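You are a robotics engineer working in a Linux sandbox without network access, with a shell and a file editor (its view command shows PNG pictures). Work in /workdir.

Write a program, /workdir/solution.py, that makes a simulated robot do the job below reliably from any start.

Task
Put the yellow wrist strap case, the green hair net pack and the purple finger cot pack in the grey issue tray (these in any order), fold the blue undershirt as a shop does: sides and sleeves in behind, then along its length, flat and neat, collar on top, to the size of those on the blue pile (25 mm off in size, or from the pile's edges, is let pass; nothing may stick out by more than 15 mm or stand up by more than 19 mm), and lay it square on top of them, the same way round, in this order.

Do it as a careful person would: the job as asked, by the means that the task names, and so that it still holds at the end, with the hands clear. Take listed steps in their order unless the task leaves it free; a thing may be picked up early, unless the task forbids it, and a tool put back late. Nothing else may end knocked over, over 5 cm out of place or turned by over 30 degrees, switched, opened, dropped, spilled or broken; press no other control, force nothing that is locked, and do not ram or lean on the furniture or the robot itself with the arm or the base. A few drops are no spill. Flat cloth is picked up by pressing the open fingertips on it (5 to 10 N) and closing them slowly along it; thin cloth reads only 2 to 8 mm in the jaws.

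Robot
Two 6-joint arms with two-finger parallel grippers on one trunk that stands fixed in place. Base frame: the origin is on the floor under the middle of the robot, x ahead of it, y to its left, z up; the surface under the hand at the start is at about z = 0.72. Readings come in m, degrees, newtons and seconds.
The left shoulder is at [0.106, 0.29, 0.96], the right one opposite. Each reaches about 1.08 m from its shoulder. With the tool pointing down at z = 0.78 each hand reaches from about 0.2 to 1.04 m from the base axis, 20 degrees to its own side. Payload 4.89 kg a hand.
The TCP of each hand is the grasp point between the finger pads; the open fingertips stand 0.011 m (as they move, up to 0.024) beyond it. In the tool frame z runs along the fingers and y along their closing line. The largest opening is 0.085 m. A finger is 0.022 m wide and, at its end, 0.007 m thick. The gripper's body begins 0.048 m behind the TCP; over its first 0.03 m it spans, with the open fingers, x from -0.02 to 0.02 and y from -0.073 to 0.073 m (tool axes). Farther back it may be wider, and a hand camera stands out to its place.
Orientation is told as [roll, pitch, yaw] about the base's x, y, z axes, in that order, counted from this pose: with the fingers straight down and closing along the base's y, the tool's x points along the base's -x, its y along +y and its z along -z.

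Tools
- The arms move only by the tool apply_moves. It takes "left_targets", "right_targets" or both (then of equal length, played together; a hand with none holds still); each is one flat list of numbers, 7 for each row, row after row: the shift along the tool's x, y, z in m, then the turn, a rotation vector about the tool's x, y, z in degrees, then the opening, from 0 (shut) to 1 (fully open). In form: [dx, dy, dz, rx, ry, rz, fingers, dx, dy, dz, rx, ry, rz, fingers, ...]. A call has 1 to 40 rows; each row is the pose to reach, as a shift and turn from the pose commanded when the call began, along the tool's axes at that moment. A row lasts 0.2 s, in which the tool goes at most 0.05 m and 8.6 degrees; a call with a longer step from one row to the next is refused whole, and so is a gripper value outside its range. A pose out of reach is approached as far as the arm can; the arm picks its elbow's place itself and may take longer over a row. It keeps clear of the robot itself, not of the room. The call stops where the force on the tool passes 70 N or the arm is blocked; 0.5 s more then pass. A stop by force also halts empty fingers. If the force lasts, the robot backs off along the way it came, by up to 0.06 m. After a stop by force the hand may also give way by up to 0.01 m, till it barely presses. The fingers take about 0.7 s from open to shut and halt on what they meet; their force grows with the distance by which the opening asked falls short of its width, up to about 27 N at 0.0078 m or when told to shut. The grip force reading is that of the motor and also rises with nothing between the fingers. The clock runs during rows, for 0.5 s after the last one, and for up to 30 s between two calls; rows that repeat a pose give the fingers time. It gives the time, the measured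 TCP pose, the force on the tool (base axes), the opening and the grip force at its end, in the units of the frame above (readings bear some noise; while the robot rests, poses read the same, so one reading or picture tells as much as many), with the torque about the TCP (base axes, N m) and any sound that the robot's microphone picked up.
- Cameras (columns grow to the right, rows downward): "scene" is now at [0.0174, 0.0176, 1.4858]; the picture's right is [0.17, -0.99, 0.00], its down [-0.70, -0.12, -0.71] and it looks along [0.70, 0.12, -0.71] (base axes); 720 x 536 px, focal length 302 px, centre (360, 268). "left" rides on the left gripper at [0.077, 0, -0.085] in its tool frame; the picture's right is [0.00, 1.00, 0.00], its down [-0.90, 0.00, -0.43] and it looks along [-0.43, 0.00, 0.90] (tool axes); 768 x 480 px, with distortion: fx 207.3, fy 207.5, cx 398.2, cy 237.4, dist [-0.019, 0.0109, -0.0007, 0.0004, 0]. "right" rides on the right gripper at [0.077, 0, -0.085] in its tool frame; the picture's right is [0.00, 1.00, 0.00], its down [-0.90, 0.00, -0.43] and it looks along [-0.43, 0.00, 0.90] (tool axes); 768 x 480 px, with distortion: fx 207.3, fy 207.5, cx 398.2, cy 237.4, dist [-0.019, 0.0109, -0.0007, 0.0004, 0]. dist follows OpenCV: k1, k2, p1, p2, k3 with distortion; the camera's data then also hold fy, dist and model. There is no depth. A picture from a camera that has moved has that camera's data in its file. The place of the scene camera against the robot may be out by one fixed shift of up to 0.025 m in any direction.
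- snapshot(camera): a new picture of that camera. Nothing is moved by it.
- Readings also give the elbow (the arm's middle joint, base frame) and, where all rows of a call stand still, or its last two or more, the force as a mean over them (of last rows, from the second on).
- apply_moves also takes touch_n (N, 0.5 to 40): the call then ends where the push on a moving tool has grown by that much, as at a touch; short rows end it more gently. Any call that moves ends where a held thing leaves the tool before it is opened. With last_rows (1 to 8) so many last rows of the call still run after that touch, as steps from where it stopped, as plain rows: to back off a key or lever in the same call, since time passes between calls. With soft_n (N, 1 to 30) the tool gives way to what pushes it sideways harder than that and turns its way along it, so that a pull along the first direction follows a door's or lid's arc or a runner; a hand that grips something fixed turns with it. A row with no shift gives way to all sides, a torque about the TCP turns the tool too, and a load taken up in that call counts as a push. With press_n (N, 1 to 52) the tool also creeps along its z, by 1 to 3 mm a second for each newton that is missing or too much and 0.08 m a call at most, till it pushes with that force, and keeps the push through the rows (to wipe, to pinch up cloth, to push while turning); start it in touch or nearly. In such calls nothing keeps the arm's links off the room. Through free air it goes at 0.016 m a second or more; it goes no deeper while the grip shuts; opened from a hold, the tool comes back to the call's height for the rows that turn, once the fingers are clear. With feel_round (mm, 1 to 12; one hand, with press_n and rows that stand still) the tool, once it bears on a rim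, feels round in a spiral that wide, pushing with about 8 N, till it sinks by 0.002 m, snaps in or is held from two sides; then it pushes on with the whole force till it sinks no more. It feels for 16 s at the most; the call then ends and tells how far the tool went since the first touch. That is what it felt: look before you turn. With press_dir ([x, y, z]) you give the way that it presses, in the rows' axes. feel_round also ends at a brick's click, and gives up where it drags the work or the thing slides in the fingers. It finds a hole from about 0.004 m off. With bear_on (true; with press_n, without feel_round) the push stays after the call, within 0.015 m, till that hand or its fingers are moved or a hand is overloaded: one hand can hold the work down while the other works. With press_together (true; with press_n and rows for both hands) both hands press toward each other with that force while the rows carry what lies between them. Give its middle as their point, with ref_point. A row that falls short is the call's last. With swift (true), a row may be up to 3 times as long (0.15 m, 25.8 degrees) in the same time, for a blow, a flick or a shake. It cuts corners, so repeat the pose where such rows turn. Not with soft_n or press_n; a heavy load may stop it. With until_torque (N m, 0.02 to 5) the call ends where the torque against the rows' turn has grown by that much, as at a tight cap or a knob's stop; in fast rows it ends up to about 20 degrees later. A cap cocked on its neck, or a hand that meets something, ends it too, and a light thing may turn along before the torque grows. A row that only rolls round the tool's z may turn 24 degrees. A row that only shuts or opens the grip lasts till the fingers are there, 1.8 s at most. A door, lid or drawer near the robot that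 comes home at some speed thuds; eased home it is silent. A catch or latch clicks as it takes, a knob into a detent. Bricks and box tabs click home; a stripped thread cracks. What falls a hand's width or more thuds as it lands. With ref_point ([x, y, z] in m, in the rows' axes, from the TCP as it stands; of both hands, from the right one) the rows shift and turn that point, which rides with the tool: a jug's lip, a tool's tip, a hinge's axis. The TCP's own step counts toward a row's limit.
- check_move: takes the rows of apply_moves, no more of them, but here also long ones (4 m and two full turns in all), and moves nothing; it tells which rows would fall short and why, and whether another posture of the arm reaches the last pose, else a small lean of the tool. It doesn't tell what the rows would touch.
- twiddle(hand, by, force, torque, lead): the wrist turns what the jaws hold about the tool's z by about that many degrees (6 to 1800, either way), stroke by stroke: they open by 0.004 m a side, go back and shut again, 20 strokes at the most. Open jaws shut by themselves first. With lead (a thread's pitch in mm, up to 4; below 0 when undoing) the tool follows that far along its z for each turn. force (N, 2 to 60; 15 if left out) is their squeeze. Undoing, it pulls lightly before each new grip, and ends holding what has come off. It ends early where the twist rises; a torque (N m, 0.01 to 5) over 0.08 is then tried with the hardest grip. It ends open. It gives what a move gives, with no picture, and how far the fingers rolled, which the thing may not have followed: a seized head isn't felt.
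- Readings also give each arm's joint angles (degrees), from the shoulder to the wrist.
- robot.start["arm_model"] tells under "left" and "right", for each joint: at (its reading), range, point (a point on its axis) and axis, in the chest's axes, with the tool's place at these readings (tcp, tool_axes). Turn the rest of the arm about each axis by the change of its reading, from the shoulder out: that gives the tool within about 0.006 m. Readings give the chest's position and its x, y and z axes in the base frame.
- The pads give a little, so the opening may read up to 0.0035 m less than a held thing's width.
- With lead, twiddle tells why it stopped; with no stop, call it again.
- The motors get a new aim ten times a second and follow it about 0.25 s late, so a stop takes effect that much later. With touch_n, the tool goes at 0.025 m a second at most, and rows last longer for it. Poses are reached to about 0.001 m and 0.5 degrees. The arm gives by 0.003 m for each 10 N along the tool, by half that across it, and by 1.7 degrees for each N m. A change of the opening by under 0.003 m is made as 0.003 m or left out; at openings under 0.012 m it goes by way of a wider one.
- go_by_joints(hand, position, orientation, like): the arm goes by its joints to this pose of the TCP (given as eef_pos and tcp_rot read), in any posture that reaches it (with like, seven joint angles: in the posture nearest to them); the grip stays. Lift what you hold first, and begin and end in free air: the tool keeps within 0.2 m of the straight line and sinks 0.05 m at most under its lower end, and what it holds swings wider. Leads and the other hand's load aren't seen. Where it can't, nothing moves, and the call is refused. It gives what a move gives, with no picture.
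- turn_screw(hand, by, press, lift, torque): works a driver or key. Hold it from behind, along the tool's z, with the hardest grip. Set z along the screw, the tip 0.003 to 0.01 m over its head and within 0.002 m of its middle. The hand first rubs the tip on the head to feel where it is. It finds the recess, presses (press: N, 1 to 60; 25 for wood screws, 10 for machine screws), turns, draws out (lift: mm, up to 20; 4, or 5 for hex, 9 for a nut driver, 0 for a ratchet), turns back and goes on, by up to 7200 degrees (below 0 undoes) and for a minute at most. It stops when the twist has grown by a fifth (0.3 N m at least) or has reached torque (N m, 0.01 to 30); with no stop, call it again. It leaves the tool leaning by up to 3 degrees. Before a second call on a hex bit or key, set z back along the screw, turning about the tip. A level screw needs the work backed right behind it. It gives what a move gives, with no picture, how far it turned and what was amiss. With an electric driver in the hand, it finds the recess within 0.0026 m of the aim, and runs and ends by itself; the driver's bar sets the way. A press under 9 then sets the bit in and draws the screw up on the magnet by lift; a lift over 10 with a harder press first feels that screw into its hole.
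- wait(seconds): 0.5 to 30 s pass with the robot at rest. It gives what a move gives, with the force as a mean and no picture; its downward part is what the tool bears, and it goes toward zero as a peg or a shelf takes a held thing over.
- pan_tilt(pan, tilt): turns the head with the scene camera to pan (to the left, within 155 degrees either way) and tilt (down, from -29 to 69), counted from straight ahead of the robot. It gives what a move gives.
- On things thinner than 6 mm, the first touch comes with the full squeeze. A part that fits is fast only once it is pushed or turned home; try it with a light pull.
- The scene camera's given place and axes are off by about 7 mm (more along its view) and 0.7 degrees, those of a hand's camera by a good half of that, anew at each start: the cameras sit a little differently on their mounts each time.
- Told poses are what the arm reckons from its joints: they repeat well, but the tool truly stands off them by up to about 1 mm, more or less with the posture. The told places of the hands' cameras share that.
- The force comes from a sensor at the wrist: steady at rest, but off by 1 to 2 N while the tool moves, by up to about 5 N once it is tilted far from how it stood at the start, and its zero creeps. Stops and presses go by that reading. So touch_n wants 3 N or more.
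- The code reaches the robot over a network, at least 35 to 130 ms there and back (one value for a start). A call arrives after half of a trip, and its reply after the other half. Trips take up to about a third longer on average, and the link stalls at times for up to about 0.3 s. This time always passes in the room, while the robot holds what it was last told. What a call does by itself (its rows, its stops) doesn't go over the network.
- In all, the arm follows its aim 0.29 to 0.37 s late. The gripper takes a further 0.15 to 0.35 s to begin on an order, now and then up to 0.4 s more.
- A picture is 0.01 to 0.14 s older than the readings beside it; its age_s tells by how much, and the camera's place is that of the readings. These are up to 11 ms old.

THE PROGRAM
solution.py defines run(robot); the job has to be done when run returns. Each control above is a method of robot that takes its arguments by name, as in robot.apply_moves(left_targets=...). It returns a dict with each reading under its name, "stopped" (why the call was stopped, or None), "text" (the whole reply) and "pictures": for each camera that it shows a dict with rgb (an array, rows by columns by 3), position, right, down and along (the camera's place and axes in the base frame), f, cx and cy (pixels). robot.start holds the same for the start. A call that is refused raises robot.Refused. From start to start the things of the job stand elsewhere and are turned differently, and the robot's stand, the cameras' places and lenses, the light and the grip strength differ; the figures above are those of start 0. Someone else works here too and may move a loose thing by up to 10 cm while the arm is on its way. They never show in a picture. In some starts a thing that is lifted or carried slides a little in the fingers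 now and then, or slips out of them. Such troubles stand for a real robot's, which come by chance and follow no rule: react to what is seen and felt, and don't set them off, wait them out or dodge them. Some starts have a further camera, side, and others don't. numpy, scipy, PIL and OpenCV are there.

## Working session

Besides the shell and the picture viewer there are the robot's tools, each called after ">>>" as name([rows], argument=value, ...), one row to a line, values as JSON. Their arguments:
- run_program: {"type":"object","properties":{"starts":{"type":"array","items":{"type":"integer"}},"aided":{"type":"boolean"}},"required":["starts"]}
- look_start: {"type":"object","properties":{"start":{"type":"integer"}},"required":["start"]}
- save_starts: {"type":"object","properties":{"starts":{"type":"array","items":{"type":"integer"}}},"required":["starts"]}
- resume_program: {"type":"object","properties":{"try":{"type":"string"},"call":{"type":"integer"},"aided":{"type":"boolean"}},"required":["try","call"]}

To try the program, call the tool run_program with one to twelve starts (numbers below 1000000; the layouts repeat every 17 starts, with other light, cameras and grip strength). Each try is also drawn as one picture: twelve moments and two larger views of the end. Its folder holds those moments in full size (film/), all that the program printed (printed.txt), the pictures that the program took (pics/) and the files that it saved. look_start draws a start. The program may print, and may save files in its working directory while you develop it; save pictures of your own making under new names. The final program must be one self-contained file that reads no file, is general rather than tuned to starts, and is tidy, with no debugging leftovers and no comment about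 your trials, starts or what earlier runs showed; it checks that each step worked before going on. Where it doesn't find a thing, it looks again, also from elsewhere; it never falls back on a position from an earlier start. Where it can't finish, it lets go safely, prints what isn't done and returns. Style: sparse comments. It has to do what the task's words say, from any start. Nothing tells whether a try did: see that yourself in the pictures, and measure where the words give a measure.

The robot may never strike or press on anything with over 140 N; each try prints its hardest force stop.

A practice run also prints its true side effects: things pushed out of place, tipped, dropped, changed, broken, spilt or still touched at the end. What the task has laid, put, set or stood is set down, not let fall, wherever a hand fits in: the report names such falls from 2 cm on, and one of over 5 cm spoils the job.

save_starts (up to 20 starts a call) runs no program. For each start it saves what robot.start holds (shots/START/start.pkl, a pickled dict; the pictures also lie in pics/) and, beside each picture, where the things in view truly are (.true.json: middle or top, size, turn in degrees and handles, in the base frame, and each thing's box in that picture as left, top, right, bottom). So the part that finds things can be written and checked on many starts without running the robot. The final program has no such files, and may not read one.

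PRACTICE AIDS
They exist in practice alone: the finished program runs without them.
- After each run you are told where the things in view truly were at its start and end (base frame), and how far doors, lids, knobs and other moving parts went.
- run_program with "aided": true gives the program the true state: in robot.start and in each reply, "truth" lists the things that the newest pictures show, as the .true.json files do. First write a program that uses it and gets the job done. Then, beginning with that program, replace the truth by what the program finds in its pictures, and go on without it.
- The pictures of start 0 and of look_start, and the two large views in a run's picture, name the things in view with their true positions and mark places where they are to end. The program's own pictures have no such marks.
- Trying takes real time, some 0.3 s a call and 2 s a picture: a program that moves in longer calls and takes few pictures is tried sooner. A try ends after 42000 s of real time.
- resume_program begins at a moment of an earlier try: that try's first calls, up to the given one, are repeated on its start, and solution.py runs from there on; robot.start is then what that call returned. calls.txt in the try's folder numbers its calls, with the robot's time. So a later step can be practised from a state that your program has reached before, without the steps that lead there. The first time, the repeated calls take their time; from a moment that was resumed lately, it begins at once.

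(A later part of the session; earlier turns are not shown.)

>>> run_program(starts=[90,91,92,93,94,95,96,97,100,101,102,104], aided=true)

```text
start 90: the program ran to its end; ended at 370 s after 192 calls; force stops 0; side effects: none; picture: runs/067_start90/film.png
truly, at the start (base frame, m): yellow wrist strap case middle [0.743, 0.415, 0.733], turned -63.0 degrees; tray top [0.896, 0.268, 0.724], turned -85.0 degrees; green hair net pack middle [0.649, 0.282, 0.735], turned -124.0 degrees; purple finger cot pack middle [0.504, 0.321, 0.735], turned -98.0 degrees; blue undershirt middle [0.655, 0.014, 0.759], its own corners (two of the hem, then the upper outer ends) [[0.535, 0.071, 0.722], [0.611, 0.038, 0.722], [0.635, -0.052, 0.721], [0.588, 0.143, 0.721]], the middle of its top edge [0.774, -0.007, 0.722], 14% lying open
truly, at the end (base frame, m): yellow wrist strap case middle [0.852, 0.275, 0.737], turned 5.0 degrees; tray top [0.895, 0.273, 0.724], turned -85.0 degrees; green hair net pack middle [0.934, 0.308, 0.739], turned -172.0 degrees; purple finger cot pack middle [0.944, 0.243, 0.739], turned -178.0 degrees; blue undershirt middle [0.746, -0.387, 0.791], its own corners (two of the hem, then the upper outer ends) [[0.874, -0.356, 0.791], [0.898, -0.466, 0.782], [0.746, -0.403, 0.784], [0.748, -0.415, 0.797]], the middle of its top edge [0.915, -0.387, 0.782], 27% lying open; folded blue undershirt middle [0.754, -0.387, 0.769], turned -96.0 degrees; folded blue undershirt middle [0.771, -0.394, 0.749], turned -95.0 degrees; folded blue undershirt middle [0.765, -0.391, 0.729], turned -98.0 degrees
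wall 09:17:00

start 91: the program ran to its end; ended at 419 s after 210 calls; force stops 0; side effects: none; picture: runs/067_start91/film.png
truly, at the start (base frame, m): yellow wrist strap case middle [0.672, 0.305, 0.733], turned -88.0 degrees; tray top [0.913, 0.414, 0.724], turned -63.0 degrees; green hair net pack middle [0.532, 0.321, 0.735], turned -115.0 degrees; purple finger cot pack middle [0.511, 0.431, 0.735], turned 132.0 degrees; blue undershirt middle [0.717, -0.009, 0.759], its own corners (two of the hem, then the upper outer ends) [[0.615, 0.075, 0.722], [0.68, 0.025, 0.722], [0.681, -0.069, 0.721], [0.684, 0.132, 0.721]], the middle of its top edge [0.827, -0.06, 0.722], 14% lying open
truly, at the end (base frame, m): yellow wrist strap case middle [0.874, 0.406, 0.737], turned -154.0 degrees; tray top [0.916, 0.421, 0.724], turned -64.0 degrees; green hair net pack middle [0.946, 0.467, 0.739], turned -153.0 degrees; purple finger cot pack middle [0.972, 0.415, 0.739], turned -154.0 degrees; blue undershirt middle [0.669, -0.086, 0.752], its own corners (two of the hem, then the upper outer ends) [[0.602, -0.141, 0.722], [0.745, -0.188, 0.726], [0.723, -0.013, 0.783], [0.56, 0.055, 0.721]], the middle of its top edge [0.701, -0.107, 0.721], 17% lying open; folded blue undershirt middle [0.831, -0.411, 0.769], turned -85.0 degrees; folded blue undershirt middle [0.847, -0.403, 0.749], turned -84.0 degrees; folded blue undershirt middle [0.841, -0.402, 0.729], turned -87.0 degrees
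wall 09:16:58
Starting the shirt over: hem and shoulders do not come up together.
Starting the shirt over: the right hand cannot get at the corner at [0.23 0.34].
Not done: the undershirt folded and laid on the pile (the hands do not hold the shirt by its ends).

start 92: the program ran to its end; ended at 390 s after 200 calls; force stops 0; side effects: none; picture: runs/067_start92/film.png
truly, at the start (base frame, m): yellow wrist strap case middle [0.718, 0.284, 0.733], turned -87.0 degrees; tray top [0.879, 0.271, 0.724], turned -91.0 degrees; green hair net pack middle [0.648, 0.294, 0.735], turned -87.0 degrees; purple finger cot pack middle [0.656, 0.42, 0.735], turned -103.0 degrees; blue undershirt middle [0.732, -0.147, 0.759], its own corners (two of the hem, then the upper outer ends) [[0.628, -0.066, 0.722], [0.695, -0.114, 0.722], [0.698, -0.208, 0.721], [0.696, -0.007, 0.721]], the middle of its top edge [0.844, -0.195, 0.722], 14% lying open
truly, at the end (base frame, m): yellow wrist strap case middle [0.828, 0.282, 0.737], turned -1.0 degrees; tray top [0.873, 0.275, 0.724], turned -92.0 degrees; green hair net pack middle [0.922, 0.298, 0.739], turned -3.0 degrees; purple finger cot pack middle [0.92, 0.239, 0.739], turned 176.0 degrees; blue undershirt middle [0.723, -0.461, 0.791], its own corners (two of the hem, then the upper outer ends) [[0.871, -0.404, 0.793], [0.872, -0.511, 0.79], [0.716, -0.468, 0.784], [0.723, -0.486, 0.8]], the middle of its top edge [0.896, -0.441, 0.78], 26% lying open; folded blue undershirt middle [0.75, -0.463, 0.769], turned -88.0 degrees; folded blue undershirt middle [0.765, -0.459, 0.749], turned -87.0 degrees; folded blue undershirt middle [0.76, -0.457, 0.729], turned -90.0 degrees; grey issue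 tray middle [0.873, 0.275, 0.737], turned -92.0 degrees
wall 09:16:46

start 93: the program ran to its end; ended at 367 s after 196 calls; force stops 0; side effects: none; picture: runs/067_start93/film.png
truly, at the start (base frame, m): yellow wrist strap case middle [0.714, 0.339, 0.733], turned -96.0 degrees; tray top [0.895, 0.359, 0.724], turned -63.0 degrees; green hair net pack middle [0.543, 0.3, 0.735], turned -89.0 degrees; purple finger cot pack middle [0.606, 0.347, 0.735], turned -81.0 degrees; blue undershirt middle [0.774, -0.074, 0.759], its own corners (two of the hem, then the upper outer ends) [[0.648, -0.032, 0.722], [0.727, -0.055, 0.722], [0.762, -0.143, 0.721], [0.693, 0.046, 0.721]], the middle of its top edge [0.895, -0.082, 0.722], 14% lying open; grey issue tray middle [0.895, 0.359, 0.737], turned -63.0 degrees
truly, at the end (base frame, m): yellow wrist strap case middle [0.851, 0.348, 0.737], turned -153.0 degrees; tray top [0.893, 0.362, 0.724], turned -63.0 degrees; green hair net pack middle [0.923, 0.41, 0.739], turned -153.0 degrees; purple finger cot pack middle [0.946, 0.356, 0.739], turned -153.0 degrees; blue undershirt middle [0.796, -0.474, 0.792], its own corners (two of the hem, then the upper outer ends) [[0.938, -0.463, 0.785], [0.928, -0.593, 0.783], [0.825, -0.48, 0.784], [0.802, -0.451, 0.784]], the middle of its top edge [0.97, -0.514, 0.78], 28% lying open; folded blue undershirt middle [0.813, -0.478, 0.769], turned -109.0 degrees; folded blue undershirt middle [0.822, -0.479, 0.749], turned -107.0 degrees; folded blue undershirt middle [0.814, -0.469, 0.729], turned -109.0 degrees
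wall 09:16:45

start 94: the program ran to its end; ended at 373 s after 196 calls; force stops 0; side effects: none; picture: runs/067_start94/film.png
truly, at the start (base frame, m): yellow wrist strap case middle [0.703, 0.246, 0.733], turned -116.0 degrees; tray top [0.9, 0.335, 0.724], turned -62.0 degrees; green hair net pack middle [0.685, 0.383, 0.735], turned 86.0 degrees; purple finger cot pack middle [0.594, 0.346, 0.735], turned -98.0 degrees; blue undershirt middle [0.772, -0.112, 0.759], its own corners (two of the hem, then the upper outer ends) [[0.667, -0.03, 0.722], [0.734, -0.079, 0.722], [0.738, -0.172, 0.721], [0.734, 0.029, 0.721]], the middle of its top edge [0.883, -0.159, 0.722], 14% lying open; grey issue tray middle [0.9, 0.335, 0.737], turned -62.0 degrees
truly, at the end (base frame, m): yellow wrist strap case middle [0.856, 0.322, 0.737], turned -154.0 degrees; tray top [0.897, 0.336, 0.724], turned -63.0 degrees; green hair net pack middle [0.929, 0.381, 0.739], turned 27.0 degrees; purple finger cot pack middle [0.956, 0.329, 0.739], turned -153.0 degrees; blue undershirt middle [0.773, -0.461, 0.789], its own corners (two of the hem, then the upper outer ends) [[0.936, -0.459, 0.786], [0.894, -0.583, 0.794], [0.834, -0.419, 0.789], [0.758, -0.503, 0.79]], the middle of its top edge [0.939, -0.504, 0.783], 27% lying open; folded blue undershirt middle [0.82, -0.477, 0.769], turned -109.0 degrees; folded blue undershirt middle [0.823, -0.474, 0.749], turned -105.0 degrees; folded blue undershirt middle [0.817, -0.464, 0.729], turned -108.0 degrees; grey issue tray middle [0.897, 0.336, 0.737], turned -63.0 degrees
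wall 09:16:59

start 95: the program ran to its end; ended at 393 s after 208 calls; force stops 0; side effects: none; picture: runs/067_start95/film.png
truly, at the start (base frame, m): yellow wrist strap case middle [0.671, 0.344, 0.733], turned -71.0 degrees; tray top [0.902, 0.41, 0.724], turned -55.0 degrees; green hair net pack middle [0.585, 0.375, 0.735], turned -88.0 degrees; purple finger cot pack middle [0.505, 0.423, 0.735], turned -119.0 degrees; blue undershirt middle [0.734, 0.026, 0.759], its own corners (two of the hem, then the upper outer ends) [[0.602, 0.029, 0.722], [0.684, 0.03, 0.722], [0.743, -0.043, 0.721], [0.621, 0.117, 0.721]], the middle of its top edge [0.852, 0.054, 0.722], 14% lying open
truly, at the end (base frame, m): yellow wrist strap case middle [0.859, 0.389, 0.737], turned -145.0 degrees; tray top [0.9, 0.413, 0.724], turned -55.0 degrees; green hair net pack middle [0.925, 0.46, 0.739], turned -146.0 degrees; purple finger cot pack middle [0.958, 0.412, 0.739], turned -148.0 degrees; blue undershirt middle [0.751, -0.566, 0.791], its own corners (two of the hem, then the upper outer ends) [[0.897, -0.501, 0.784], [0.897, -0.6, 0.789], [0.76, -0.531, 0.784], [0.784, -0.607, 0.798]], the middle of its top edge [0.916, -0.52, 0.784], 28% lying open; folded blue undershirt middle [0.753, -0.562, 0.769], turned -82.0 degrees; folded blue undershirt middle [0.768, -0.556, 0.749], turned -81.0 degrees; folded blue undershirt middle [0.762, -0.55, 0.729], turned -83.0 degrees
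wall 09:17:00

start 96: the program ran to its end; ended at 349 s after 190 calls; force stops 0; side effects: none; picture: runs/067_start96/film.png
truly, at the start (base frame, m): yellow wrist strap case middle [0.625, 0.293, 0.733], turned -65.0 degrees; tray top [0.951, 0.354, 0.724], turned -81.0 degrees; green hair net pack middle [0.63, 0.433, 0.735], turned -50.0 degrees; purple finger cot pack middle [0.541, 0.42, 0.735], turned -71.0 degrees; blue undershirt middle [0.734, 0.01, 0.759], its own corners (two of the hem, then the upper outer ends) [[0.641, 0.105, 0.722], [0.701, 0.048, 0.722], [0.693, -0.045, 0.721], [0.716, 0.155, 0.721]], the middle of its top edge [0.839, -0.051, 0.722], 14% lying open
truly, at the end (base frame, m): yellow wrist strap case middle [0.909, 0.36, 0.737], turned 8.0 degrees; tray top [0.953, 0.36, 0.724], turned -82.0 degrees; green hair net pack middle [0.997, 0.395, 0.739], turned -171.0 degrees; purple finger cot pack middle [1.006, 0.335, 0.739], turned -173.0 degrees; blue undershirt middle [0.782, -0.44, 0.792], its own corners (two of the hem, then the upper outer ends) [[0.879, -0.312, 0.793], [0.926, -0.474, 0.794], [0.772, -0.402, 0.794], [0.816, -0.486, 0.803]], the middle of its top edge [0.956, -0.388, 0.78], 26% lying open; folded blue undershirt middle [0.796, -0.427, 0.769], turned -73.0 degrees; folded blue undershirt middle [0.806, -0.431, 0.749], turned -71.0 degrees; folded blue undershirt middle [0.799, -0.424, 0.729], turned -74.0 degrees
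wall 09:16:46

start 97: the program ran to its end; ended at 397 s after 213 calls; force stops 0; side effects: none; picture: runs/067_start97/film.png
truly, at the start (base frame, m): yellow wrist strap case middle [0.635, 0.245, 0.733], turned -89.0 degrees; tray top [0.882, 0.333, 0.724], turned -93.0 degrees; green hair net pack middle [0.697, 0.378, 0.735], turned -113.0 degrees; purple finger cot pack middle [0.566, 0.371, 0.735], turned -94.0 degrees; blue undershirt middle [0.706, -0.133, 0.759], its own corners (two of the hem, then the upper outer ends) [[0.585, -0.077, 0.722], [0.661, -0.109, 0.722], [0.686, -0.199, 0.721], [0.638, -0.004, 0.721]], the middle of its top edge [0.825, -0.153, 0.722], 14% lying open
truly, at the end (base frame, m): yellow wrist strap case middle [0.837, 0.346, 0.737], turned -3.0 degrees; tray top [0.878, 0.339, 0.724], turned -92.0 degrees; green hair net pack middle [0.925, 0.362, 0.739], turned 177.0 degrees; purple finger cot pack middle [0.924, 0.297, 0.739], turned 174.0 degrees; blue undershirt middle [0.783, -0.575, 0.79], its own corners (two of the hem, then the upper outer ends) [[0.911, -0.5, 0.786], [0.927, -0.602, 0.795], [0.798, -0.512, 0.789], [0.812, -0.611, 0.788]], the middle of its top edge [0.938, -0.509, 0.783], 28% lying open; folded blue undershirt middle [0.796, -0.569, 0.769], turned -76.0 degrees; folded blue undershirt middle [0.81, -0.569, 0.749], turned -75.0 degrees; folded blue undershirt middle [0.804, -0.564, 0.729], turned -77.0 degrees; grey issue tray middle [0.878, 0.339, 0.737], turned -92.0 degrees
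wall 09:16:58

start 100: the program ran to its end; ended at 347 s after 185 calls; force stops 0; side effects: none; picture: runs/067_start100/film.png
truly, at the start (base frame, m): yellow wrist strap case middle [0.69, 0.404, 0.733], turned -72.0 degrees; tray top [0.873, 0.376, 0.724], turned -58.0 degrees; green hair net pack middle [0.598, 0.462, 0.735], turned -67.0 degrees; purple finger cot pack middle [0.52, 0.413, 0.735], turned -98.0 degrees; blue undershirt middle [0.755, -0.011, 0.759], its own corners (two of the hem, then the upper outer ends) [[0.623, -0.008, 0.722], [0.705, -0.007, 0.722], [0.764, -0.08, 0.721], [0.642, 0.08, 0.721]], the middle of its top edge [0.873, 0.017, 0.722], 14% lying open
truly, at the end (base frame, m): yellow wrist strap case middle [0.838, 0.365, 0.737], turned -152.0 degrees; tray top [0.875, 0.381, 0.724], turned -59.0 degrees; green hair net pack middle [0.905, 0.425, 0.739], turned -149.0 degrees; purple finger cot pack middle [0.934, 0.374, 0.739], turned -152.0 degrees; blue undershirt middle [0.733, -0.391, 0.791], its own corners (two of the hem, then the upper outer ends) [[0.87, -0.297, 0.782], [0.903, -0.429, 0.789], [0.737, -0.388, 0.784], [0.76, -0.43, 0.796]], the middle of its top edge [0.895, -0.338, 0.79], 28% lying open; folded blue undershirt middle [0.747, -0.378, 0.769], turned -76.0 degrees; folded blue undershirt middle [0.757, -0.377, 0.749], turned -75.0 degrees; folded blue undershirt middle [0.751, -0.371, 0.729], turned -78.0 degrees
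wall 09:16:57

start 101: the program ran to its end; ended at 683 s after 314 calls; force stops 0; side effects: none; picture: runs/067_start101/film.png
truly, at the start (base frame, m): yellow wrist strap case middle [0.709, 0.501, 0.733], turned -106.0 degrees; tray top [0.838, 0.361, 0.724], turned -88.0 degrees; green hair net pack middle [0.561, 0.348, 0.735], turned -64.0 degrees; purple finger cot pack middle [0.597, 0.506, 0.735], turned -28.0 degrees; blue undershirt middle [0.753, 0.071, 0.759], its own corners (two of the hem, then the upper outer ends) [[0.625, 0.107, 0.722], [0.705, 0.087, 0.722], [0.744, 0.002, 0.721], [0.665, 0.187, 0.721]], the middle of its top edge [0.874, 0.069, 0.722], 14% lying open; grey issue tray middle [0.838, 0.361, 0.737], turned -88.0 degrees
truly, at the end (base frame, m): yellow wrist strap case middle [0.791, 0.369, 0.737], turned -178.0 degrees; tray top [0.836, 0.365, 0.724], turned -88.0 degrees; green hair net pack middle [0.882, 0.393, 0.739], turned 3.0 degrees; purple finger cot pack middle [0.885, 0.335, 0.739], turned 2.0 degrees; blue undershirt middle [0.685, 0.492, 0.764], its own corners (two of the hem, then the upper outer ends) [[0.666, 0.596, 0.771], [0.762, 0.548, 0.725], [0.698, 0.499, 0.785], [0.709, 0.462, 0.774]], the middle of its top edge [0.635, 0.467, 0.804], 11% lying open; folded blue undershirt middle [0.815, -0.357, 0.769], turned -110.0 degrees; folded blue undershirt middle [0.823, -0.355, 0.749], turned -106.0 degrees; folded blue undershirt middle [0.818, -0.346, 0.729], turned -108.0 degrees; grey issue tray middle [0.836, 0.365, 0.737], turned -88.0 degrees
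wall 09:16:45
Starting the shirt over: a move is out of reach or brings the arms too close together.
Starting the shirt over: a move is out of reach or brings the arms too close together.
Not done: the undershirt folded and laid on the pile (the right hand cannot get at the corner at [0.21 0.4 ]).

start 102: the program ran to its end; ended at 407 s after 224 calls; force stops 0; side effects: none; picture: runs/067_start102/film.png
truly, at the start (base frame, m): yellow wrist strap case middle [0.855, 0.353, 0.733], turned -100.0 degrees; tray top [1.048, 0.251, 0.724], turned -70.0 degrees; green hair net pack middle [0.752, 0.376, 0.735], turned -115.0 degrees; purple finger cot pack middle [0.655, 0.399, 0.735], turned -97.0 degrees; blue undershirt middle [0.743, -0.088, 0.759], its own corners (two of the hem, then the upper outer ends) [[0.633, -0.015, 0.722], [0.703, -0.058, 0.722], [0.714, -0.151, 0.721], [0.696, 0.049, 0.721]], the middle of its top edge [0.858, -0.127, 0.722], 14% lying open
truly, at the end (base frame, m): yellow wrist strap case middle [1.004, 0.24, 0.737], turned -159.0 degrees; tray top [1.046, 0.251, 0.724], turned -70.0 degrees; green hair net pack middle [1.08, 0.292, 0.739], turned -159.0 degrees; purple finger cot pack middle [1.106, 0.237, 0.739], turned -161.0 degrees; blue undershirt middle [0.871, -0.507, 0.791], its own corners (two of the hem, then the upper outer ends) [[1.025, -0.524, 0.79], [0.966, -0.611, 0.793], [0.928, -0.469, 0.789], [0.862, -0.55, 0.789]], the middle of its top edge [1.032, -0.551, 0.78], 27% lying open; folded blue undershirt middle [0.879, -0.513, 0.769], turned -111.0 degrees; folded blue undershirt middle [0.891, -0.511, 0.749], turned -110.0 degrees; folded blue undershirt middle [0.887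, -0.505, 0.729], turned -113.0 degrees
wall 09:16:47

start 104: the program ran to its end; ended at 416 s after 214 calls; force stops 0; side effects: none; picture: runs/067_start104/film.png
truly, at the start (base frame, m): yellow wrist strap case middle [0.82, 0.256, 0.733], turned -126.0 degrees; tray top [0.928, 0.451, 0.724], turned -88.0 degrees; green hair net pack middle [0.721, 0.366, 0.735], turned -79.0 degrees; purple finger cot pack middle [0.646, 0.31, 0.735], turned -74.0 degrees; blue undershirt middle [0.804, -0.088, 0.759], its own corners (two of the hem, then the upper outer ends) [[0.696, -0.01, 0.722], [0.765, -0.056, 0.722], [0.772, -0.15, 0.721], [0.761, 0.051, 0.721]], the middle of its top edge [0.917, -0.131, 0.722], 14% lying open
truly, at the end (base frame, m): yellow wrist strap case middle [0.885, 0.457, 0.737], turned -177.0 degrees; tray top [0.93, 0.454, 0.724], turned -87.0 degrees; green hair net pack middle [0.978, 0.481, 0.739], turned -177.0 degrees; purple finger cot pack middle [0.98, 0.421, 0.739], turned 0.0 degrees; blue undershirt middle [0.812, -0.405, 0.79], its own corners (two of the hem, then the upper outer ends) [[0.962, -0.326, 0.79], [0.953, -0.51, 0.791], [0.868, -0.37, 0.786], [0.795, -0.433, 0.789]], the middle of its top edge [0.984, -0.426, 0.783], 27% lying open; folded blue undershirt middle [0.826, -0.402, 0.769], turned -101.0 degrees; folded blue undershirt middle [0.842, -0.411, 0.749], turned -100.0 degrees; folded blue undershirt middle [0.836, -0.403, 0.729], turned -102.0 degrees
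wall 09:16:47
```

```bash
cd /workdir && wc -l parts/*.py && cat mk.sh && cat dev/m0.py dev/m3.py dev/m1.py && cat parts/a_core.py
```

```text
  323 parts/a_core.py
  393 parts/b_see.py
  345 parts/d_bench.py
   65 parts/dbg.py
  243 parts/e_cloth.py
  417 parts/f_shirt.py
   54 parts/g_run.py
 1840 total
(cat parts/?_*.py parts/dbg.py; python dev/states.py; for n in "$@"; do cat dev/$n.py; done) > solution.py; python -m py_compile solution.py
STAGES=['trail','take_hem','hang_by_hem','take_neck','fold_far_side','fold_near_side','fold_length','lay_on_pile','smooth']
def chain(robot,first,last='smooth',arg=None):
    s=Shirt(begin(robot))
    for n in STAGES[STAGES.index(first):STAGES.index(last)+1]: arg=getattr(s,n)(*([] if arg is None else [arg]))
    return s
def _stage(n,f):
    def g(s,*a):
        s.arms.play(); _log('STAGE',n,'t',s.arms.reading['time_s'],a[0].round(4).tolist() if n=='lay_on_pile' else None); return f(s,*a)
    return g
for _n in STAGES+['take_off_pile','put_down']: setattr(Shirt,_n,_stage(_n,getattr(Shirt,_n)))
_fal=Shirt.fold_and_lay
def _spyfal(s): _log('STATE',s.bench.robot.state()); return _fal(s)
Shirt.fold_and_lay=_spyfal
def _tinit(s,*a): _log('TROUBLE',type(s).__name__,*a,*[f'{q.name}:{q.lineno}' for q in _tb.extract_stack()[-5:-1]])
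Trouble.__init__=_tinit
ROUNDS=4
_smooth=Shirt.smooth
def _nosmooth(s):
    try: _smooth(s)
    except Trouble: pass
Shirt.smooth=_nosmooth

ROUNDS=3
def stroke(self,a,b,z):
    arms, pile = self.arms, self.bench.pile
    pose = self.hands.carrying("right", at(pile.point(*a), pile.height), pile.yaw + 90)
    pose = pose.but(at(pose.p, tip_drop(pose.axes, pose.width) + pile.height + z))
    arms.move("right", width=0.0)
    arms.travel({"right": pose.but(by=0.045 * UP)})
    arms.go({"right": pose}, 0.12)
    arms.move("right")
    arms.move("right", by=at(pile.point(*b)-pile.point(*a),0),speed=0.06)
    arms.move("right")
    arms.move("right", by=0.045 * UP)
_sm2=Shirt.smooth
def _more(s):
    _sm2(s); mode=int(s.bench.robot.start['left_eef_pos'][0]*1e4)%2; _log('INJECT',mode)
    for a in [((0.146,0.085),(0.157,0.085),0.006),((0.115,0.085),(0.185,0.085),0.016)][::1-2*mode]:
        stroke(s,*a); s.survey()
Shirt.smooth=_more
@logged
def run(robot):
    r=Spy(robot); j=Job(r); r.bench=j.bench; j.do()
import contextlib
import functools
import itertools
import math

import cv2
import numpy as np
from scipy import ndimage, optimize
from scipy.spatial import cKDTree
from scipy.spatial.distance import cdist
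from scipy.spatial.transform import Rotation

HANDS = ("left", "right")
SIDE = {"left": 1, "right": -1}
OTHER = {"left": "right", "right": "left"}
UP = np.array([0.0, 0.0, 1.0])
SPAN = np.array([-1.0, 1.0])
TOOL_DOWN = np.diag([-1.0, 1.0, -1.0])
CUBE = np.array([[x, y, z] for z in (1, -1) for x, y in ((-1, 1), (-1, -1), (1, -1), (1, 1))], float)
JAW = 0.085
TABLE_HEIGHT, TABLE_WIDTH, WALL_GAP = 0.72, 1.4, 0.012
UPPER_ARM, FOREARM, WRIST_OFFSET, WRIST_LINK, TOOL_LINK = 0.425, 0.392, 0.134, 0.1, 0.242


class Trouble(Exception):
    """A step did not work."""


class Missed(Trouble):
    """A grip found no cloth, so the shirt still lies as it did."""


# ---------------------------------------------------------------- geometry

def norm(v):
    return float(np.linalg.norm(v))


def unit(v):
    return np.asarray(v, float) / max(norm(v), 1e-9)


def heading(v):
    return math.degrees(math.atan2(v[1], v[0]))


def direction(degrees):
    return np.array([math.cos(math.radians(degrees)), math.sin(math.radians(degrees))])


def across(v):
    return np.array([-v[1], v[0]])


def wrap(angle, period=360.0):
    return (angle + period / 2) % period - period / 2


def at(xy, z):
    return np.array([xy[0], xy[1], z], float)


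def turn(axis, degrees):
    return Rotation.from_rotvec(unit(axis) * degrees, degrees=True).as_matrix()


def tool(yaw=0.0, lean=0.0):
    """Fingers down, then tipped by `lean` toward the heading `yaw`; the jaws close across it."""
    return turn(UP, yaw) @ turn([0, 1, 0], -lean) @ TOOL_DOWN


def tip_drop(axes, width):
    """How far the lowest point of the fingers lies under the TCP."""
    reach = 0.0245 - 0.057 + math.sqrt(0.057 ** 2 - (width / 2 - 0.005) ** 2)
    return reach * -axes[2, 2] + 0.011 * abs(axes[2, 0]) + width / 2 * abs(axes[2, 1])


# ---------------------------------------------------------------- arms

class Pose:
    def __init__(self, p, axes, width):
        self.p, self.axes, self.width = np.array(p, float), axes, width

    def but(self, p=None, axes=None, width=None, by=0.0):
        return Pose(np.add(self.p if p is None else p, by),
                    self.axes if axes is None else axes,
                    self.width if width is None else width)

    def yaw(self):
        x, y, _ = self.axes.T
        return heading([y[1] - x[0], -y[0] - x[1]])

    def turn_to(self, other):
        return Rotation.from_matrix(self.axes.T @ other.axes).as_rotvec(degrees=True)

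    def spin_to(self, other):
        """The tipping of the fingers (about x and y) and then the roll about them that lead to the other pose."""
        z = self.axes.T @ other.axes[:, 2]
        tipping = unit(np.cross(UP, z)) * heading([z[2], norm(z[:2])])
        return tipping + UP * heading(other.axes[:, 0] @ self.axes @ turn(tipping, norm(tipping)))

    def toward(self, other, f, spin):
        return Pose(self.p + (other.p - self.p) * f,
                    self.axes @ turn(at(spin, 0), norm(spin[:2]) * f) @ turn(UP, spin[2] * f),
                    self.width + (other.width - self.width) * f)

    def solids(self, slack=0.0):
        """The gripper as boxes, each given by its corners."""
        half, tip = self.width / 2, tip_drop(TOOL_DOWN, self.width)
        parts = (([0, half + 0.005, tip - 0.019], [0.0125, 0.007, 0.021]),
                 ([0, half + 0.011, tip - 0.027], [0.011, 0.008, 0.02]),
                 ([0, half + 0.018, tip - 0.056], [0.018, 0.017, 0.019]),
                 ([0, half * 0.7 + 0.022, tip - 0.08], [0.02, 0.03, 0.016]),
                 ([0, 0.015, -0.08], [0.034, 0.025, 0.012]))
        return [self.p + (np.multiply(middle, [1, side, 1]) + CUBE * np.add(size, slack)) @ self.axes.T
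                for side in (1, -1) for middle, size in parts]


class Arms:
    """Queues rows for both hands, in the table's frame: x from its front edge, z from its top."""

    def __init__(self, robot):
        self.robot = robot
        self.reading = robot.start
        self.walls, self.obstacles = SPAN * math.inf, []
        self.clear()
        self.set_frame(UP * TABLE_HEIGHT, np.eye(3))

    def clear(self):
        self.queue = {h: [] for h in HANDS}

    def set_frame(self, origin, frame):
        self.origin, self.frame = origin, frame
        chest = np.array(self.reading["chest position"])
        self.base = {h: self.local(chest + [0.06, 0.42 * SIDE[h], 0.0]) for h in HANDS}
        self.sent = {h: self.measured(h) for h in HANDS}

    def local(self, point):
        return (np.asarray(point) - self.origin) @ self.frame

    def measured(self, hand):
        axes = Rotation.from_euler("xyz", self.reading[hand + "_tcp_rot"], degrees=True).as_matrix()
        return Pose(self.local(self.reading[hand + "_eef_pos"]), self.frame.T @ axes @ TOOL_DOWN,
                    min(self.width(hand), JAW))

    def width(self, hand):
        return self.reading[hand + "_gripper_width"]

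    def squeezes(self, hand):
        return self.reading[hand + "_finger_force"] > 4 and self.width(hand) > self.pose(hand).width + 0.0003

    def force(self, hand):
        return self.reading[hand + "_wrist_force"] @ self.frame

    def pose(self, hand):
        return self.queue[hand][-1] if self.queue[hand] else self.sent[hand]

    def bearing(self, hand, xy):
        """Heading of the arm's plane when the hand stands over xy."""
        v = np.asarray(xy)[:2] - self.base[hand][:2]
        return heading(v) + SIDE[hand] * math.degrees(math.asin(min(1.0, WRIST_OFFSET / norm(v))))

    def links(self, hand, p, axes, slack=1.0):
        """The arm's joints from the shoulder to the TCP, or None if the pose is out of reach."""
        base, side, z = self.base[hand], SIDE[hand], axes[:, 2]
        wrist = p - TOOL_LINK * z
        if norm((wrist - base)[:2]) < 0.2:
            return None
        out = at(direction(self.bearing(hand, wrist)), 0)
        pitch = at(across(out), 0)
        if abs(z @ pitch) > 0.94:
            return None
        link = unit(np.cross(z, pitch))
        knuckle = wrist - WRIST_LINK * link
        r, h = (knuckle - base) @ out, knuckle[2] - base[2]
        cos = (r * r + h * h - UPPER_ARM ** 2 - FOREARM ** 2) / (2 * UPPER_ARM * FOREARM)
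        if not -0.88 - 0.03 * slack < cos < 0.975 + 0.024 * slack:
            return None
        bend = math.acos(cos)
        lift = math.atan2(r, h) - math.atan2(FOREARM * math.sin(bend), UPPER_ARM + FOREARM * cos)
        nod = math.degrees(lift + bend + math.atan2(link[2], link @ out))
        if not (-1.6 < lift < 1.9 and -60 < nod < 268 + 6 * slack and axes[:, 0] @ link < 0.985):
            return None
        elbow = base + UPPER_ARM * (out * math.sin(lift) + UP * math.cos(lift))
        inward = -side * WRIST_OFFSET * pitch
        return np.array([base, base + inward, elbow + inward, elbow, knuckle - inward, knuckle, wrist, p])

    def roll(self, hand, pose):
        z = pose.axes[:, 2]
        link = np.cross(z, at(direction(self.bearing(hand, pose.p - TOOL_LINK * z) + 90), 0))
        return heading([-pose.axes[:, 0] @ link, pose.axes[:, 1] @ link])

    def reaches(self, hand, pose):
        if self.links(hand, pose.p, pose.axes, 0.0) is None:
            return False
        balls = self.balls(hand, pose)
        return self.wall_gap(balls) > 0.016 and (balls[:80, 2] - balls[:80, 3]).min() > 0

    def overlap(self, pose, steepness=10.0):
        """How far the gripper would have to rise to clear the obstacles, whose sides count as slopes."""
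        points = np.vstack(pose.solids())
        return max([(box.height - steepness * (box.outside(points) - 0.015).clip(0) - points[:, 2]).max()
                    for box in self.obstacles] + [-1.0])

    def wall_gap(self, balls):
        return ((self.walls - balls[:, 1:2]) * SPAN - balls[:, 3:]).min()

    def balls(self, hand, pose):
        """The arm as a chain of balls (x, y, z, radius), or None if the pose is out of reach."""
        links = self.links(hand, pose.p, pose.axes)
        if links is None:
            return None
        base, shoulder, upper, elbow, fore, knuckle, wrist, _ = links
        beyond = lambda a, b: a + 0.028 * unit(a - b)
        on_tool = lambda *v: pose.p + pose.axes @ v
        half = 0.035 + pose.width / 5
        starts, ends, radii = map(np.array, zip(
            (base, beyond(shoulder, base), 0.06), (shoulder, upper, 0.058), (beyond(upper, elbow), elbow, 0.06),
            (elbow, fore, 0.042), (beyond(fore, knuckle), knuckle, 0.042), (beyond(knuckle, wrist), wrist, 0.042),
            (on_tool(0, 0, -0.27), on_tool(0, 0, -0.1), 0.042),
            (on_tool(0.04, 0, -0.12), on_tool(0.08, 0, -0.095), 0.022),
            (on_tool(0, -half, -0.075), on_tool(0, half, -0.075), 0.024),
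            (on_tool(0, 0, -0.05), on_tool(0, 0, 0.01), 0.015)))
        return np.c_[np.linspace(starts, ends, 10, axis=1).reshape(-1, 3), np.repeat(radii, 10)]

    def gap(self, poses, walls=True):
        """Free space between the arms and to the walls; negative also if a pose is out of reach."""
        a, b = (self.balls(h, poses[h]) for h in HANDS)
        if a is None or b is None:
            return -1.0
        between = (cdist(a[:, :3], b[:, :3]) - a[:, 3:] - b[:, 3]).min()
        return min(between, self.wall_gap(a), self.wall_gap(b)) if walls else between

    def go(self, goals, speed=0.5, rows=1):
        """Queues straight moves that begin and end together."""
        if len(goals) > 1:
            self.level()
        spins = {}
        for hand, goal in goals.items():
            start = self.pose(hand)
            spins[hand] = start.spin_to(goal)
            if abs(self.roll(hand, goal) - self.roll(hand, start) - spins[hand][2]) > 180:
                spins[hand][2] -= math.copysign(360, spins[hand][2])
            rows = max(rows, math.ceil(norm(goal.p - start.p) / (0.2 * speed)),
                       math.ceil(norm(spins[hand]) / (8.4 if speed < 0.25 else 20)))
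        for hand, goal in goals.items():
            start = self.pose(hand)
            self.queue[hand] += [start.toward(goal, (i + 1) / rows, spins[hand]) for i in range(rows)]

    def move(self, hand, p=None, axes=None, width=None, by=0.0, speed=0.5, rows=1):
        self.go({hand: self.pose(hand).but(p, axes, width, by)}, speed, rows)

    def clearance(self):
        """The least gap between the arms over the queued rows."""
        return min((self.gap({h: (self.queue[h][row:] + [self.pose(h)])[0] for h in HANDS})
                    for row in range(max(map(len, self.queue.values())))), default=1.0)

    def travel(self, goals, speed=0.6):
        """Queues a way through free air on which the arms keep apart."""
        self.level()
        before, best = self.queue, (-math.inf, None)
        singly = [{h: goal} for h, goal in goals.items()]
        upright = {}
        for hand, goal in goals.items():
            middle = (self.pose(hand).p + goal.p) / 2
            out = (middle - self.base[hand])[:2]
            middle = at(self.base[hand][:2] + unit(out) * np.clip(norm(out), 0.5, 0.75), max(middle[2], 0.2))
            upright[hand] = Pose(middle, tool(self.bearing(hand, middle)), goal.width)
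        for way in ([goals], singly, singly[::-1], [upright, goals], [upright] + singly, [upright] + singly[::-1]):
            self.queue = {h: list(rows) for h, rows in before.items()}
            for leg in way:
                self.go(leg, speed)
                self.level()
            best = max(best, (self.clearance(), self.queue), key=lambda b: b[0])
            if best[0] > min(0.03, self.gap(self.sent), self.gap({h: self.pose(h) for h in HANDS})) - 0.002:
                break
        self.queue = best[1]

    def settle(self, goals):
        """Runs what is queued and comes to rest in these poses."""
        for _ in range(2):
            self.travel(goals)
            self.level(1)
            if not self.play():
                return
        raise Trouble("a move was stopped")

    def level(self, extra=0):
        count = max(map(len, self.queue.values())) + extra
        for hand in HANDS:
            self.queue[hand] += [self.pose(hand)] * (count - len(self.queue[hand]))

    def play(self, **options):
        """Runs the queued rows; gives the reason if they were stopped."""
        hands = [h for h in HANDS if self.queue[h]]
        self.level()
        clearance, queue = self.clearance(), self.queue
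        self.clear()
        if clearance < min(0.006, self.gap(self.sent) - 0.002):
            raise Trouble("a move is out of reach or brings the arms too close together")
        for first in range(0, len(queue["left"]), 40):
            call, swift = dict(options), False
            for hand in hands:
                start, poses = self.sent[hand], queue[hand][first:first + 40]
                call[hand + "_targets"] = [
                    float(x) for q in poses
                    for x in (*(start.axes.T @ (q.p - start.p)), *start.turn_to(q), np.clip(q.width / JAW, 0, 1))]
                swift |= any(norm(b.p - a.p) > 0.0495 or norm(a.turn_to(b)) > 8.5
                             for a, b in zip([start] + poses, poses))
            if swift:
                call["swift"] = True
            self.reading = self.robot.apply_moves(**call)
            stopped = self.reading["stopped"]
            for hand in hands:
                aim, real = queue[hand][first:first + 40][-1], self.measured(hand)
                if norm(aim.turn_to(real)) > 4:
                    aim = real.but(width=aim.width)
                elif stopped or "press_n" in options or norm(aim.p - real.p) > 0.02:
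                    aim = aim.but(real.p)
                self.sent[hand] = aim
            if stopped:
                return stopped
        return None
```

```bash
cd /workdir && cat parts/e_cloth.py
```

```text
# ---------------------------------------------------------------- handling cloth

PRESS, GIVE = 8.0, 0.0003
FINGERTIP = 0.024
EXTRA_TILTS = sorted(itertools.product(itertools.product((0, -12, 12, -26, 26), repeat=2), repeat=2), key=norm)


def retried(step):
    """Repeats a step whose grip finds no cloth."""
    def attempt(*args):
        for _ in range(2):
            with contextlib.suppress(Missed):
                return step(*args)
        return step(*args)
    return attempt


class Hands:
    """Picks up, carries and lets go of cloth. Points are those of the fingertips."""

    def __init__(self, arms):
        self.arms = arms

    def tip(self, hand):
        pose = self.arms.pose(hand)
        return pose.p + FINGERTIP * pose.axes[:, 2]

    def span(self):
        return norm(self.tip("left") - self.tip("right"))

    def yaw(self, hand):
        return self.arms.pose(hand).yaw()

    def eased(self, hand, tip, axes, width):
        """The pose with the fingertips there that leans the least from these axes, or None."""
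        outward = at(direction(self.arms.bearing(hand, tip)), 0)
        for lean in sorted(range(-48, 91, 3), key=abs):
            leaning = turn(np.cross(outward, UP), lean) @ axes
            pose = Pose(tip - FINGERTIP * leaning[:, 2], leaning, width)
            if leaning[2, 2] < tip[2] - 0.5 and all(self.arms.reaches(hand, pose.but(by=m * outward)) for m in SPAN * 0.012):
                return pose
        return None

    def carrying(self, hand, tip, yaw, tilt=(0.0, 0.0), width=0.0):
        """`tilt` tips the fingers that way by that many degrees, as far as the walls allow."""
        for aside in (0, 15, 30, 45) if np.abs(self.arms.walls - tip[1]).min() < 0.4 else (0,):
            lean = np.add(tilt, [0, aside * SIDE[hand]])
            pose = self.eased(hand, np.array(tip), turn(at(-across(lean), 0), norm(lean)) @ tool(yaw), width)
            if pose:
                return pose
        return None

    def haul(self, goals, speed=0.24):
        """Queues straight moves, raised where they pass the tray or the pile."""
        arms = self.arms
        if None in goals.values():
            raise Trouble("the hands do not reach far enough to handle the shirt")
        arms.level()
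        first = len(arms.queue["left"])
        arms.go(goals, speed)
        for hand in goals:
            arms.queue[hand][first:] = map(self.raised, arms.queue[hand][first:])

    def raised(self, pose):
        sunk = tip_drop(pose.axes, pose.width) - pose.p[2]
        return pose.but(by=max(0.0, sunk, self.arms.overlap(pose, 1.5) + 0.004) * UP)

    def carry(self, left, right, speed=0.24, tilt=0.0, splay=0.0):
        """Moves both hands, their jaws square to the line between them, tipped forward and inward."""
        line, best = heading(np.subtract(right, left)), (-math.inf, {"left": None})

        @functools.cache
        def option(hand, extra):
            tip, inward = left if hand == "left" else right, at(SIDE[hand] * direction(line), 0)
            attitude = (self.yaw(hand) + wrap(line - self.yaw(hand), 90),
                        np.broadcast_to(tilt, 2)[HANDS.index(hand)] * direction(line + 90) + splay * inward[:2] + extra)
            pose = self.carrying(hand, tip, *attitude)
            if pose and pose.axes[:, 2] @ inward > 0:
                pose = self.carrying(hand, tip + FINGERTIP * (pose.axes[:, 2] @ inward) * inward, *attitude)
            return pose and self.raised(pose)

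        for extras in EXTRA_TILTS:
            poses = {h: option(h, extra) for h, extra in zip(HANDS, extras)}
            if all(poses.values()):
                best = max(best, (self.arms.gap(poses, False), poses), key=lambda b: b[0])
            if best[0] > 0.025:
                break
        self.haul(best[1], speed)

    def free(self, hand, pose):
        return self.arms.reaches(hand, pose.but(by=-0.01 * UP)) and self.arms.overlap(pose) < 0.008

    def touching(self, hand, xy, yaw, width, floor=0.0):
        for spin, lean in itertools.product((0, 25, -25, 50, -50, 90, -90), (0, 10, -10, 20, -20, 30, -30, 40, -40)):
            axes = tool(yaw + spin, lean)
            pose = Pose(at(xy - 0.02 * axes[:2, 2], floor - 0.0005 + tip_drop(axes, width)), axes, width)
            if self.free(hand, pose) and self.arms.reaches(hand, pose.but(by=0.085 * UP)):
                return pose
        raise Trouble(f"the {hand} hand cannot get at the cloth at {np.round(xy, 2)}")

    def descend(self, poses):
        arms = self.arms
        arms.go({h: pose.but(by=0.008 * UP) for h, pose in poses.items()}, 0.16)
        arms.go(poses)

    def press(self, poses):
        """Sets the open fingertips down; gives the poses in which they press hard enough."""
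        arms = self.arms
        arms.travel({h: pose.but(by=0.085 * UP) for h, pose in poses.items()})
        self.descend(poses)
        for _ in range(5):
            arms.play()
            missing = {h: PRESS - arms.force(h)[2] for h in poses}
            pressed = {h: arms.pose(h).but(by=-GIVE * missing[h] * UP) for h in poses}
            if max(missing.values()) < 3:
                break
            arms.go(pressed)
        return pressed

    def pinch(self, poses):
        """Presses the open fingertips on flat cloth and shuts them along it."""
        arms, pressed = self.arms, self.press(poses)
        for part in (0.8, 0.5, 0.0) if max(pose.width for pose in poses.values()) > 0.052 else (0.0,):
            for hand, pose in pressed.items():
                rise = tip_drop(pose.axes, pose.width * part) - tip_drop(pose.axes, pose.width)
                arms.move(hand, pose.p + rise * UP, width=pose.width * part)
        self.check_grip(poses, poses)

    def slide(self, hand, xy, way, yaw, floor):
        """Slides what lies under the open fingertips."""
        arms = self.arms
        arms.go(self.press({hand: self.touching(hand, xy, yaw, 0.07, floor)}))
        arms.move(hand, by=at(way, 0), speed=0.1)
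        arms.play(press_n=PRESS, press_dir=(-UP @ arms.pose(hand).axes).tolist())
        arms.move(hand, by=0.06 * UP, speed=0.2)

    def scooping(self, hand, corner, headings, depth=0.04, thickness=0.005, floor=0.0):
        """Ways in which one fingertip stays on the cloth while the other sweeps its corner up against it."""
        ways, corner = [], np.maximum(corner, [0.026, -1])
        for rank, inward in enumerate(headings):
            for lean in (0, 10, -10, 20, -20):
                poses = []
                for width in np.linspace(depth + 0.012, 0.7 * thickness, 5):
                    tilt = math.degrees(math.asin(min(thickness / width, 0.57)))
                    cos, sin = direction(tilt)
                    axes = turn(at(direction(inward - 90), 0), tilt) @ tool(wrap(inward + 90, 180), lean)
                    middle = at(corner + direction(inward) * (depth - width * cos / 2),
                                floor - 0.0015 + (0.007 + width / 2) * sin + 0.011 * abs(axes[2, 0]))
                    poses.append(Pose(middle - tip_drop(TOOL_DOWN, width) * axes[:, 2], axes, width))
                upright = self.carrying(hand, middle + 0.006 * UP, poses[0].yaw(), lean * direction(poses[0].yaw()))
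                if upright and all(self.free(hand, pose) for pose in poses):
                    poses[-1].width = 0.0
                    ways.append((abs(lean) + 12 * rank, [poses[0].but(by=0.07 * UP)] + poses + [upright]))
        if not ways:
            raise Trouble(f"the {hand} hand cannot get at the corner at {np.round(corner, 2)}")
        return ways

    def scoop(self, options):
        """One hand after the other scoops and stands upright again, in ways that leave room between the arms."""
        arms = self.arms

        def cost(choice):
            poses, gap = {h: arms.pose(h) for h in HANDS} | {h: way[0] for h, (_, way) in zip(options, choice)}, 0.03
            for hand, (_, way) in zip(options, choice):
                for poses[hand] in (way[0], *way[-2:]):
                    gap = min(gap, arms.gap(poses, False))
            return sum(rank for rank, _ in choice) - 2000 * gap

        ways = {h: way for h, (_, way) in zip(options, min(itertools.product(*options.values()), key=cost))}
        arms.travel({h: way[0] for h, way in ways.items()})
        for hand, way in ways.items():
            self.descend({hand: way[1]})
            arms.level(1)
            for pose in way[2:-1]:
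                arms.go({hand: pose}, rows=2)
            self.check_grip([hand], ways)
            arms.go({hand: way[-1]}, 0.2)
            arms.level()

    def holds(self, hand):
        return self.arms.pose(hand).width == 0 and self.arms.width(hand) >= 0.0008

    def check(self, hands=HANDS):
        """Runs what is queued, and makes sure that these hands hold cloth."""
        arms = self.arms
        stopped = arms.play()
        if max(map(arms.width, hands)) > 0.012:
            arms.level(2)
            arms.play()
        if stopped or not all(map(self.holds, hands)):
            raise Trouble("a move was stopped" if stopped else "the cloth is not in the jaws")

    def check_grip(self, hands, to_open):
        try:
            self.check(hands)
        except Trouble as trouble:
            self.release(to_open)
            raise Missed(trouble) from None

    def stretch(self, least, most):
        """Draws the hands apart till the cloth between them is taut; gives its length."""
        for _ in range(2):
            line = self.tip("left") - self.tip("right")
            self.check()
            step = unit(line) * (most - norm(line)) / 2
            self.arms.go({h: self.arms.pose(h).but(by=step * SIDE[h]) for h in HANDS}, 0.2)
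            self.arms.play(touch_n=3)
            if self.span() > least:
                return self.span()
        raise Trouble("the hands do not hold the shirt by its ends")

    def tension(self):
        return (self.arms.force("right") - self.arms.force("left")) @ unit(self.tip("left") - self.tip("right")) / 2

    def glide(self, ways, width, speed):
        """Shifts the fingertips as far as they reach; the hands keep their attitude where they can."""
        def goal(hand, way):
            for tip in np.linspace(self.tip(hand) + way, self.tip(hand), 5):
                pose = (self.eased(hand, tip, self.arms.pose(hand).axes, width)
                        or self.carrying(hand, tip, self.yaw(hand), width=width))
                if pose:
                    return pose
            return None

        self.haul({h: goal(h, way) for h, way in ways.items()}, speed)

    def release(self, hands=HANDS):
        """Opens, draws the fingers out from under the cloth and lifts them."""
        arms = self.arms
        arms.level()
        arms.go({h: arms.pose(h).but(width=0.035, by=0.012 * abs(arms.pose(h).axes[2, 1]) * UP) for h in hands})
        self.glide({h: at(-0.05 * arms.pose(h).axes[:, 2], 0.008) for h in hands}, 0.035, 0.15)
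        self.glide({h: 0.075 * UP for h in hands}, 0.035, 0.24)
        arms.level()

    def wipe_off(self, hands, way):
        """Lets go of an edge and strokes it flat with the inner fingers."""
        arms = self.arms
        arms.go({h: arms.pose(h).but(width=arms.width(h) + 0.01) for h in hands})
        self.glide({h: way + 0.012 * abs(arms.pose(h).axes[2, 1]) * UP for h in hands}, 0.028, 0.08)
        self.release(hands)
```

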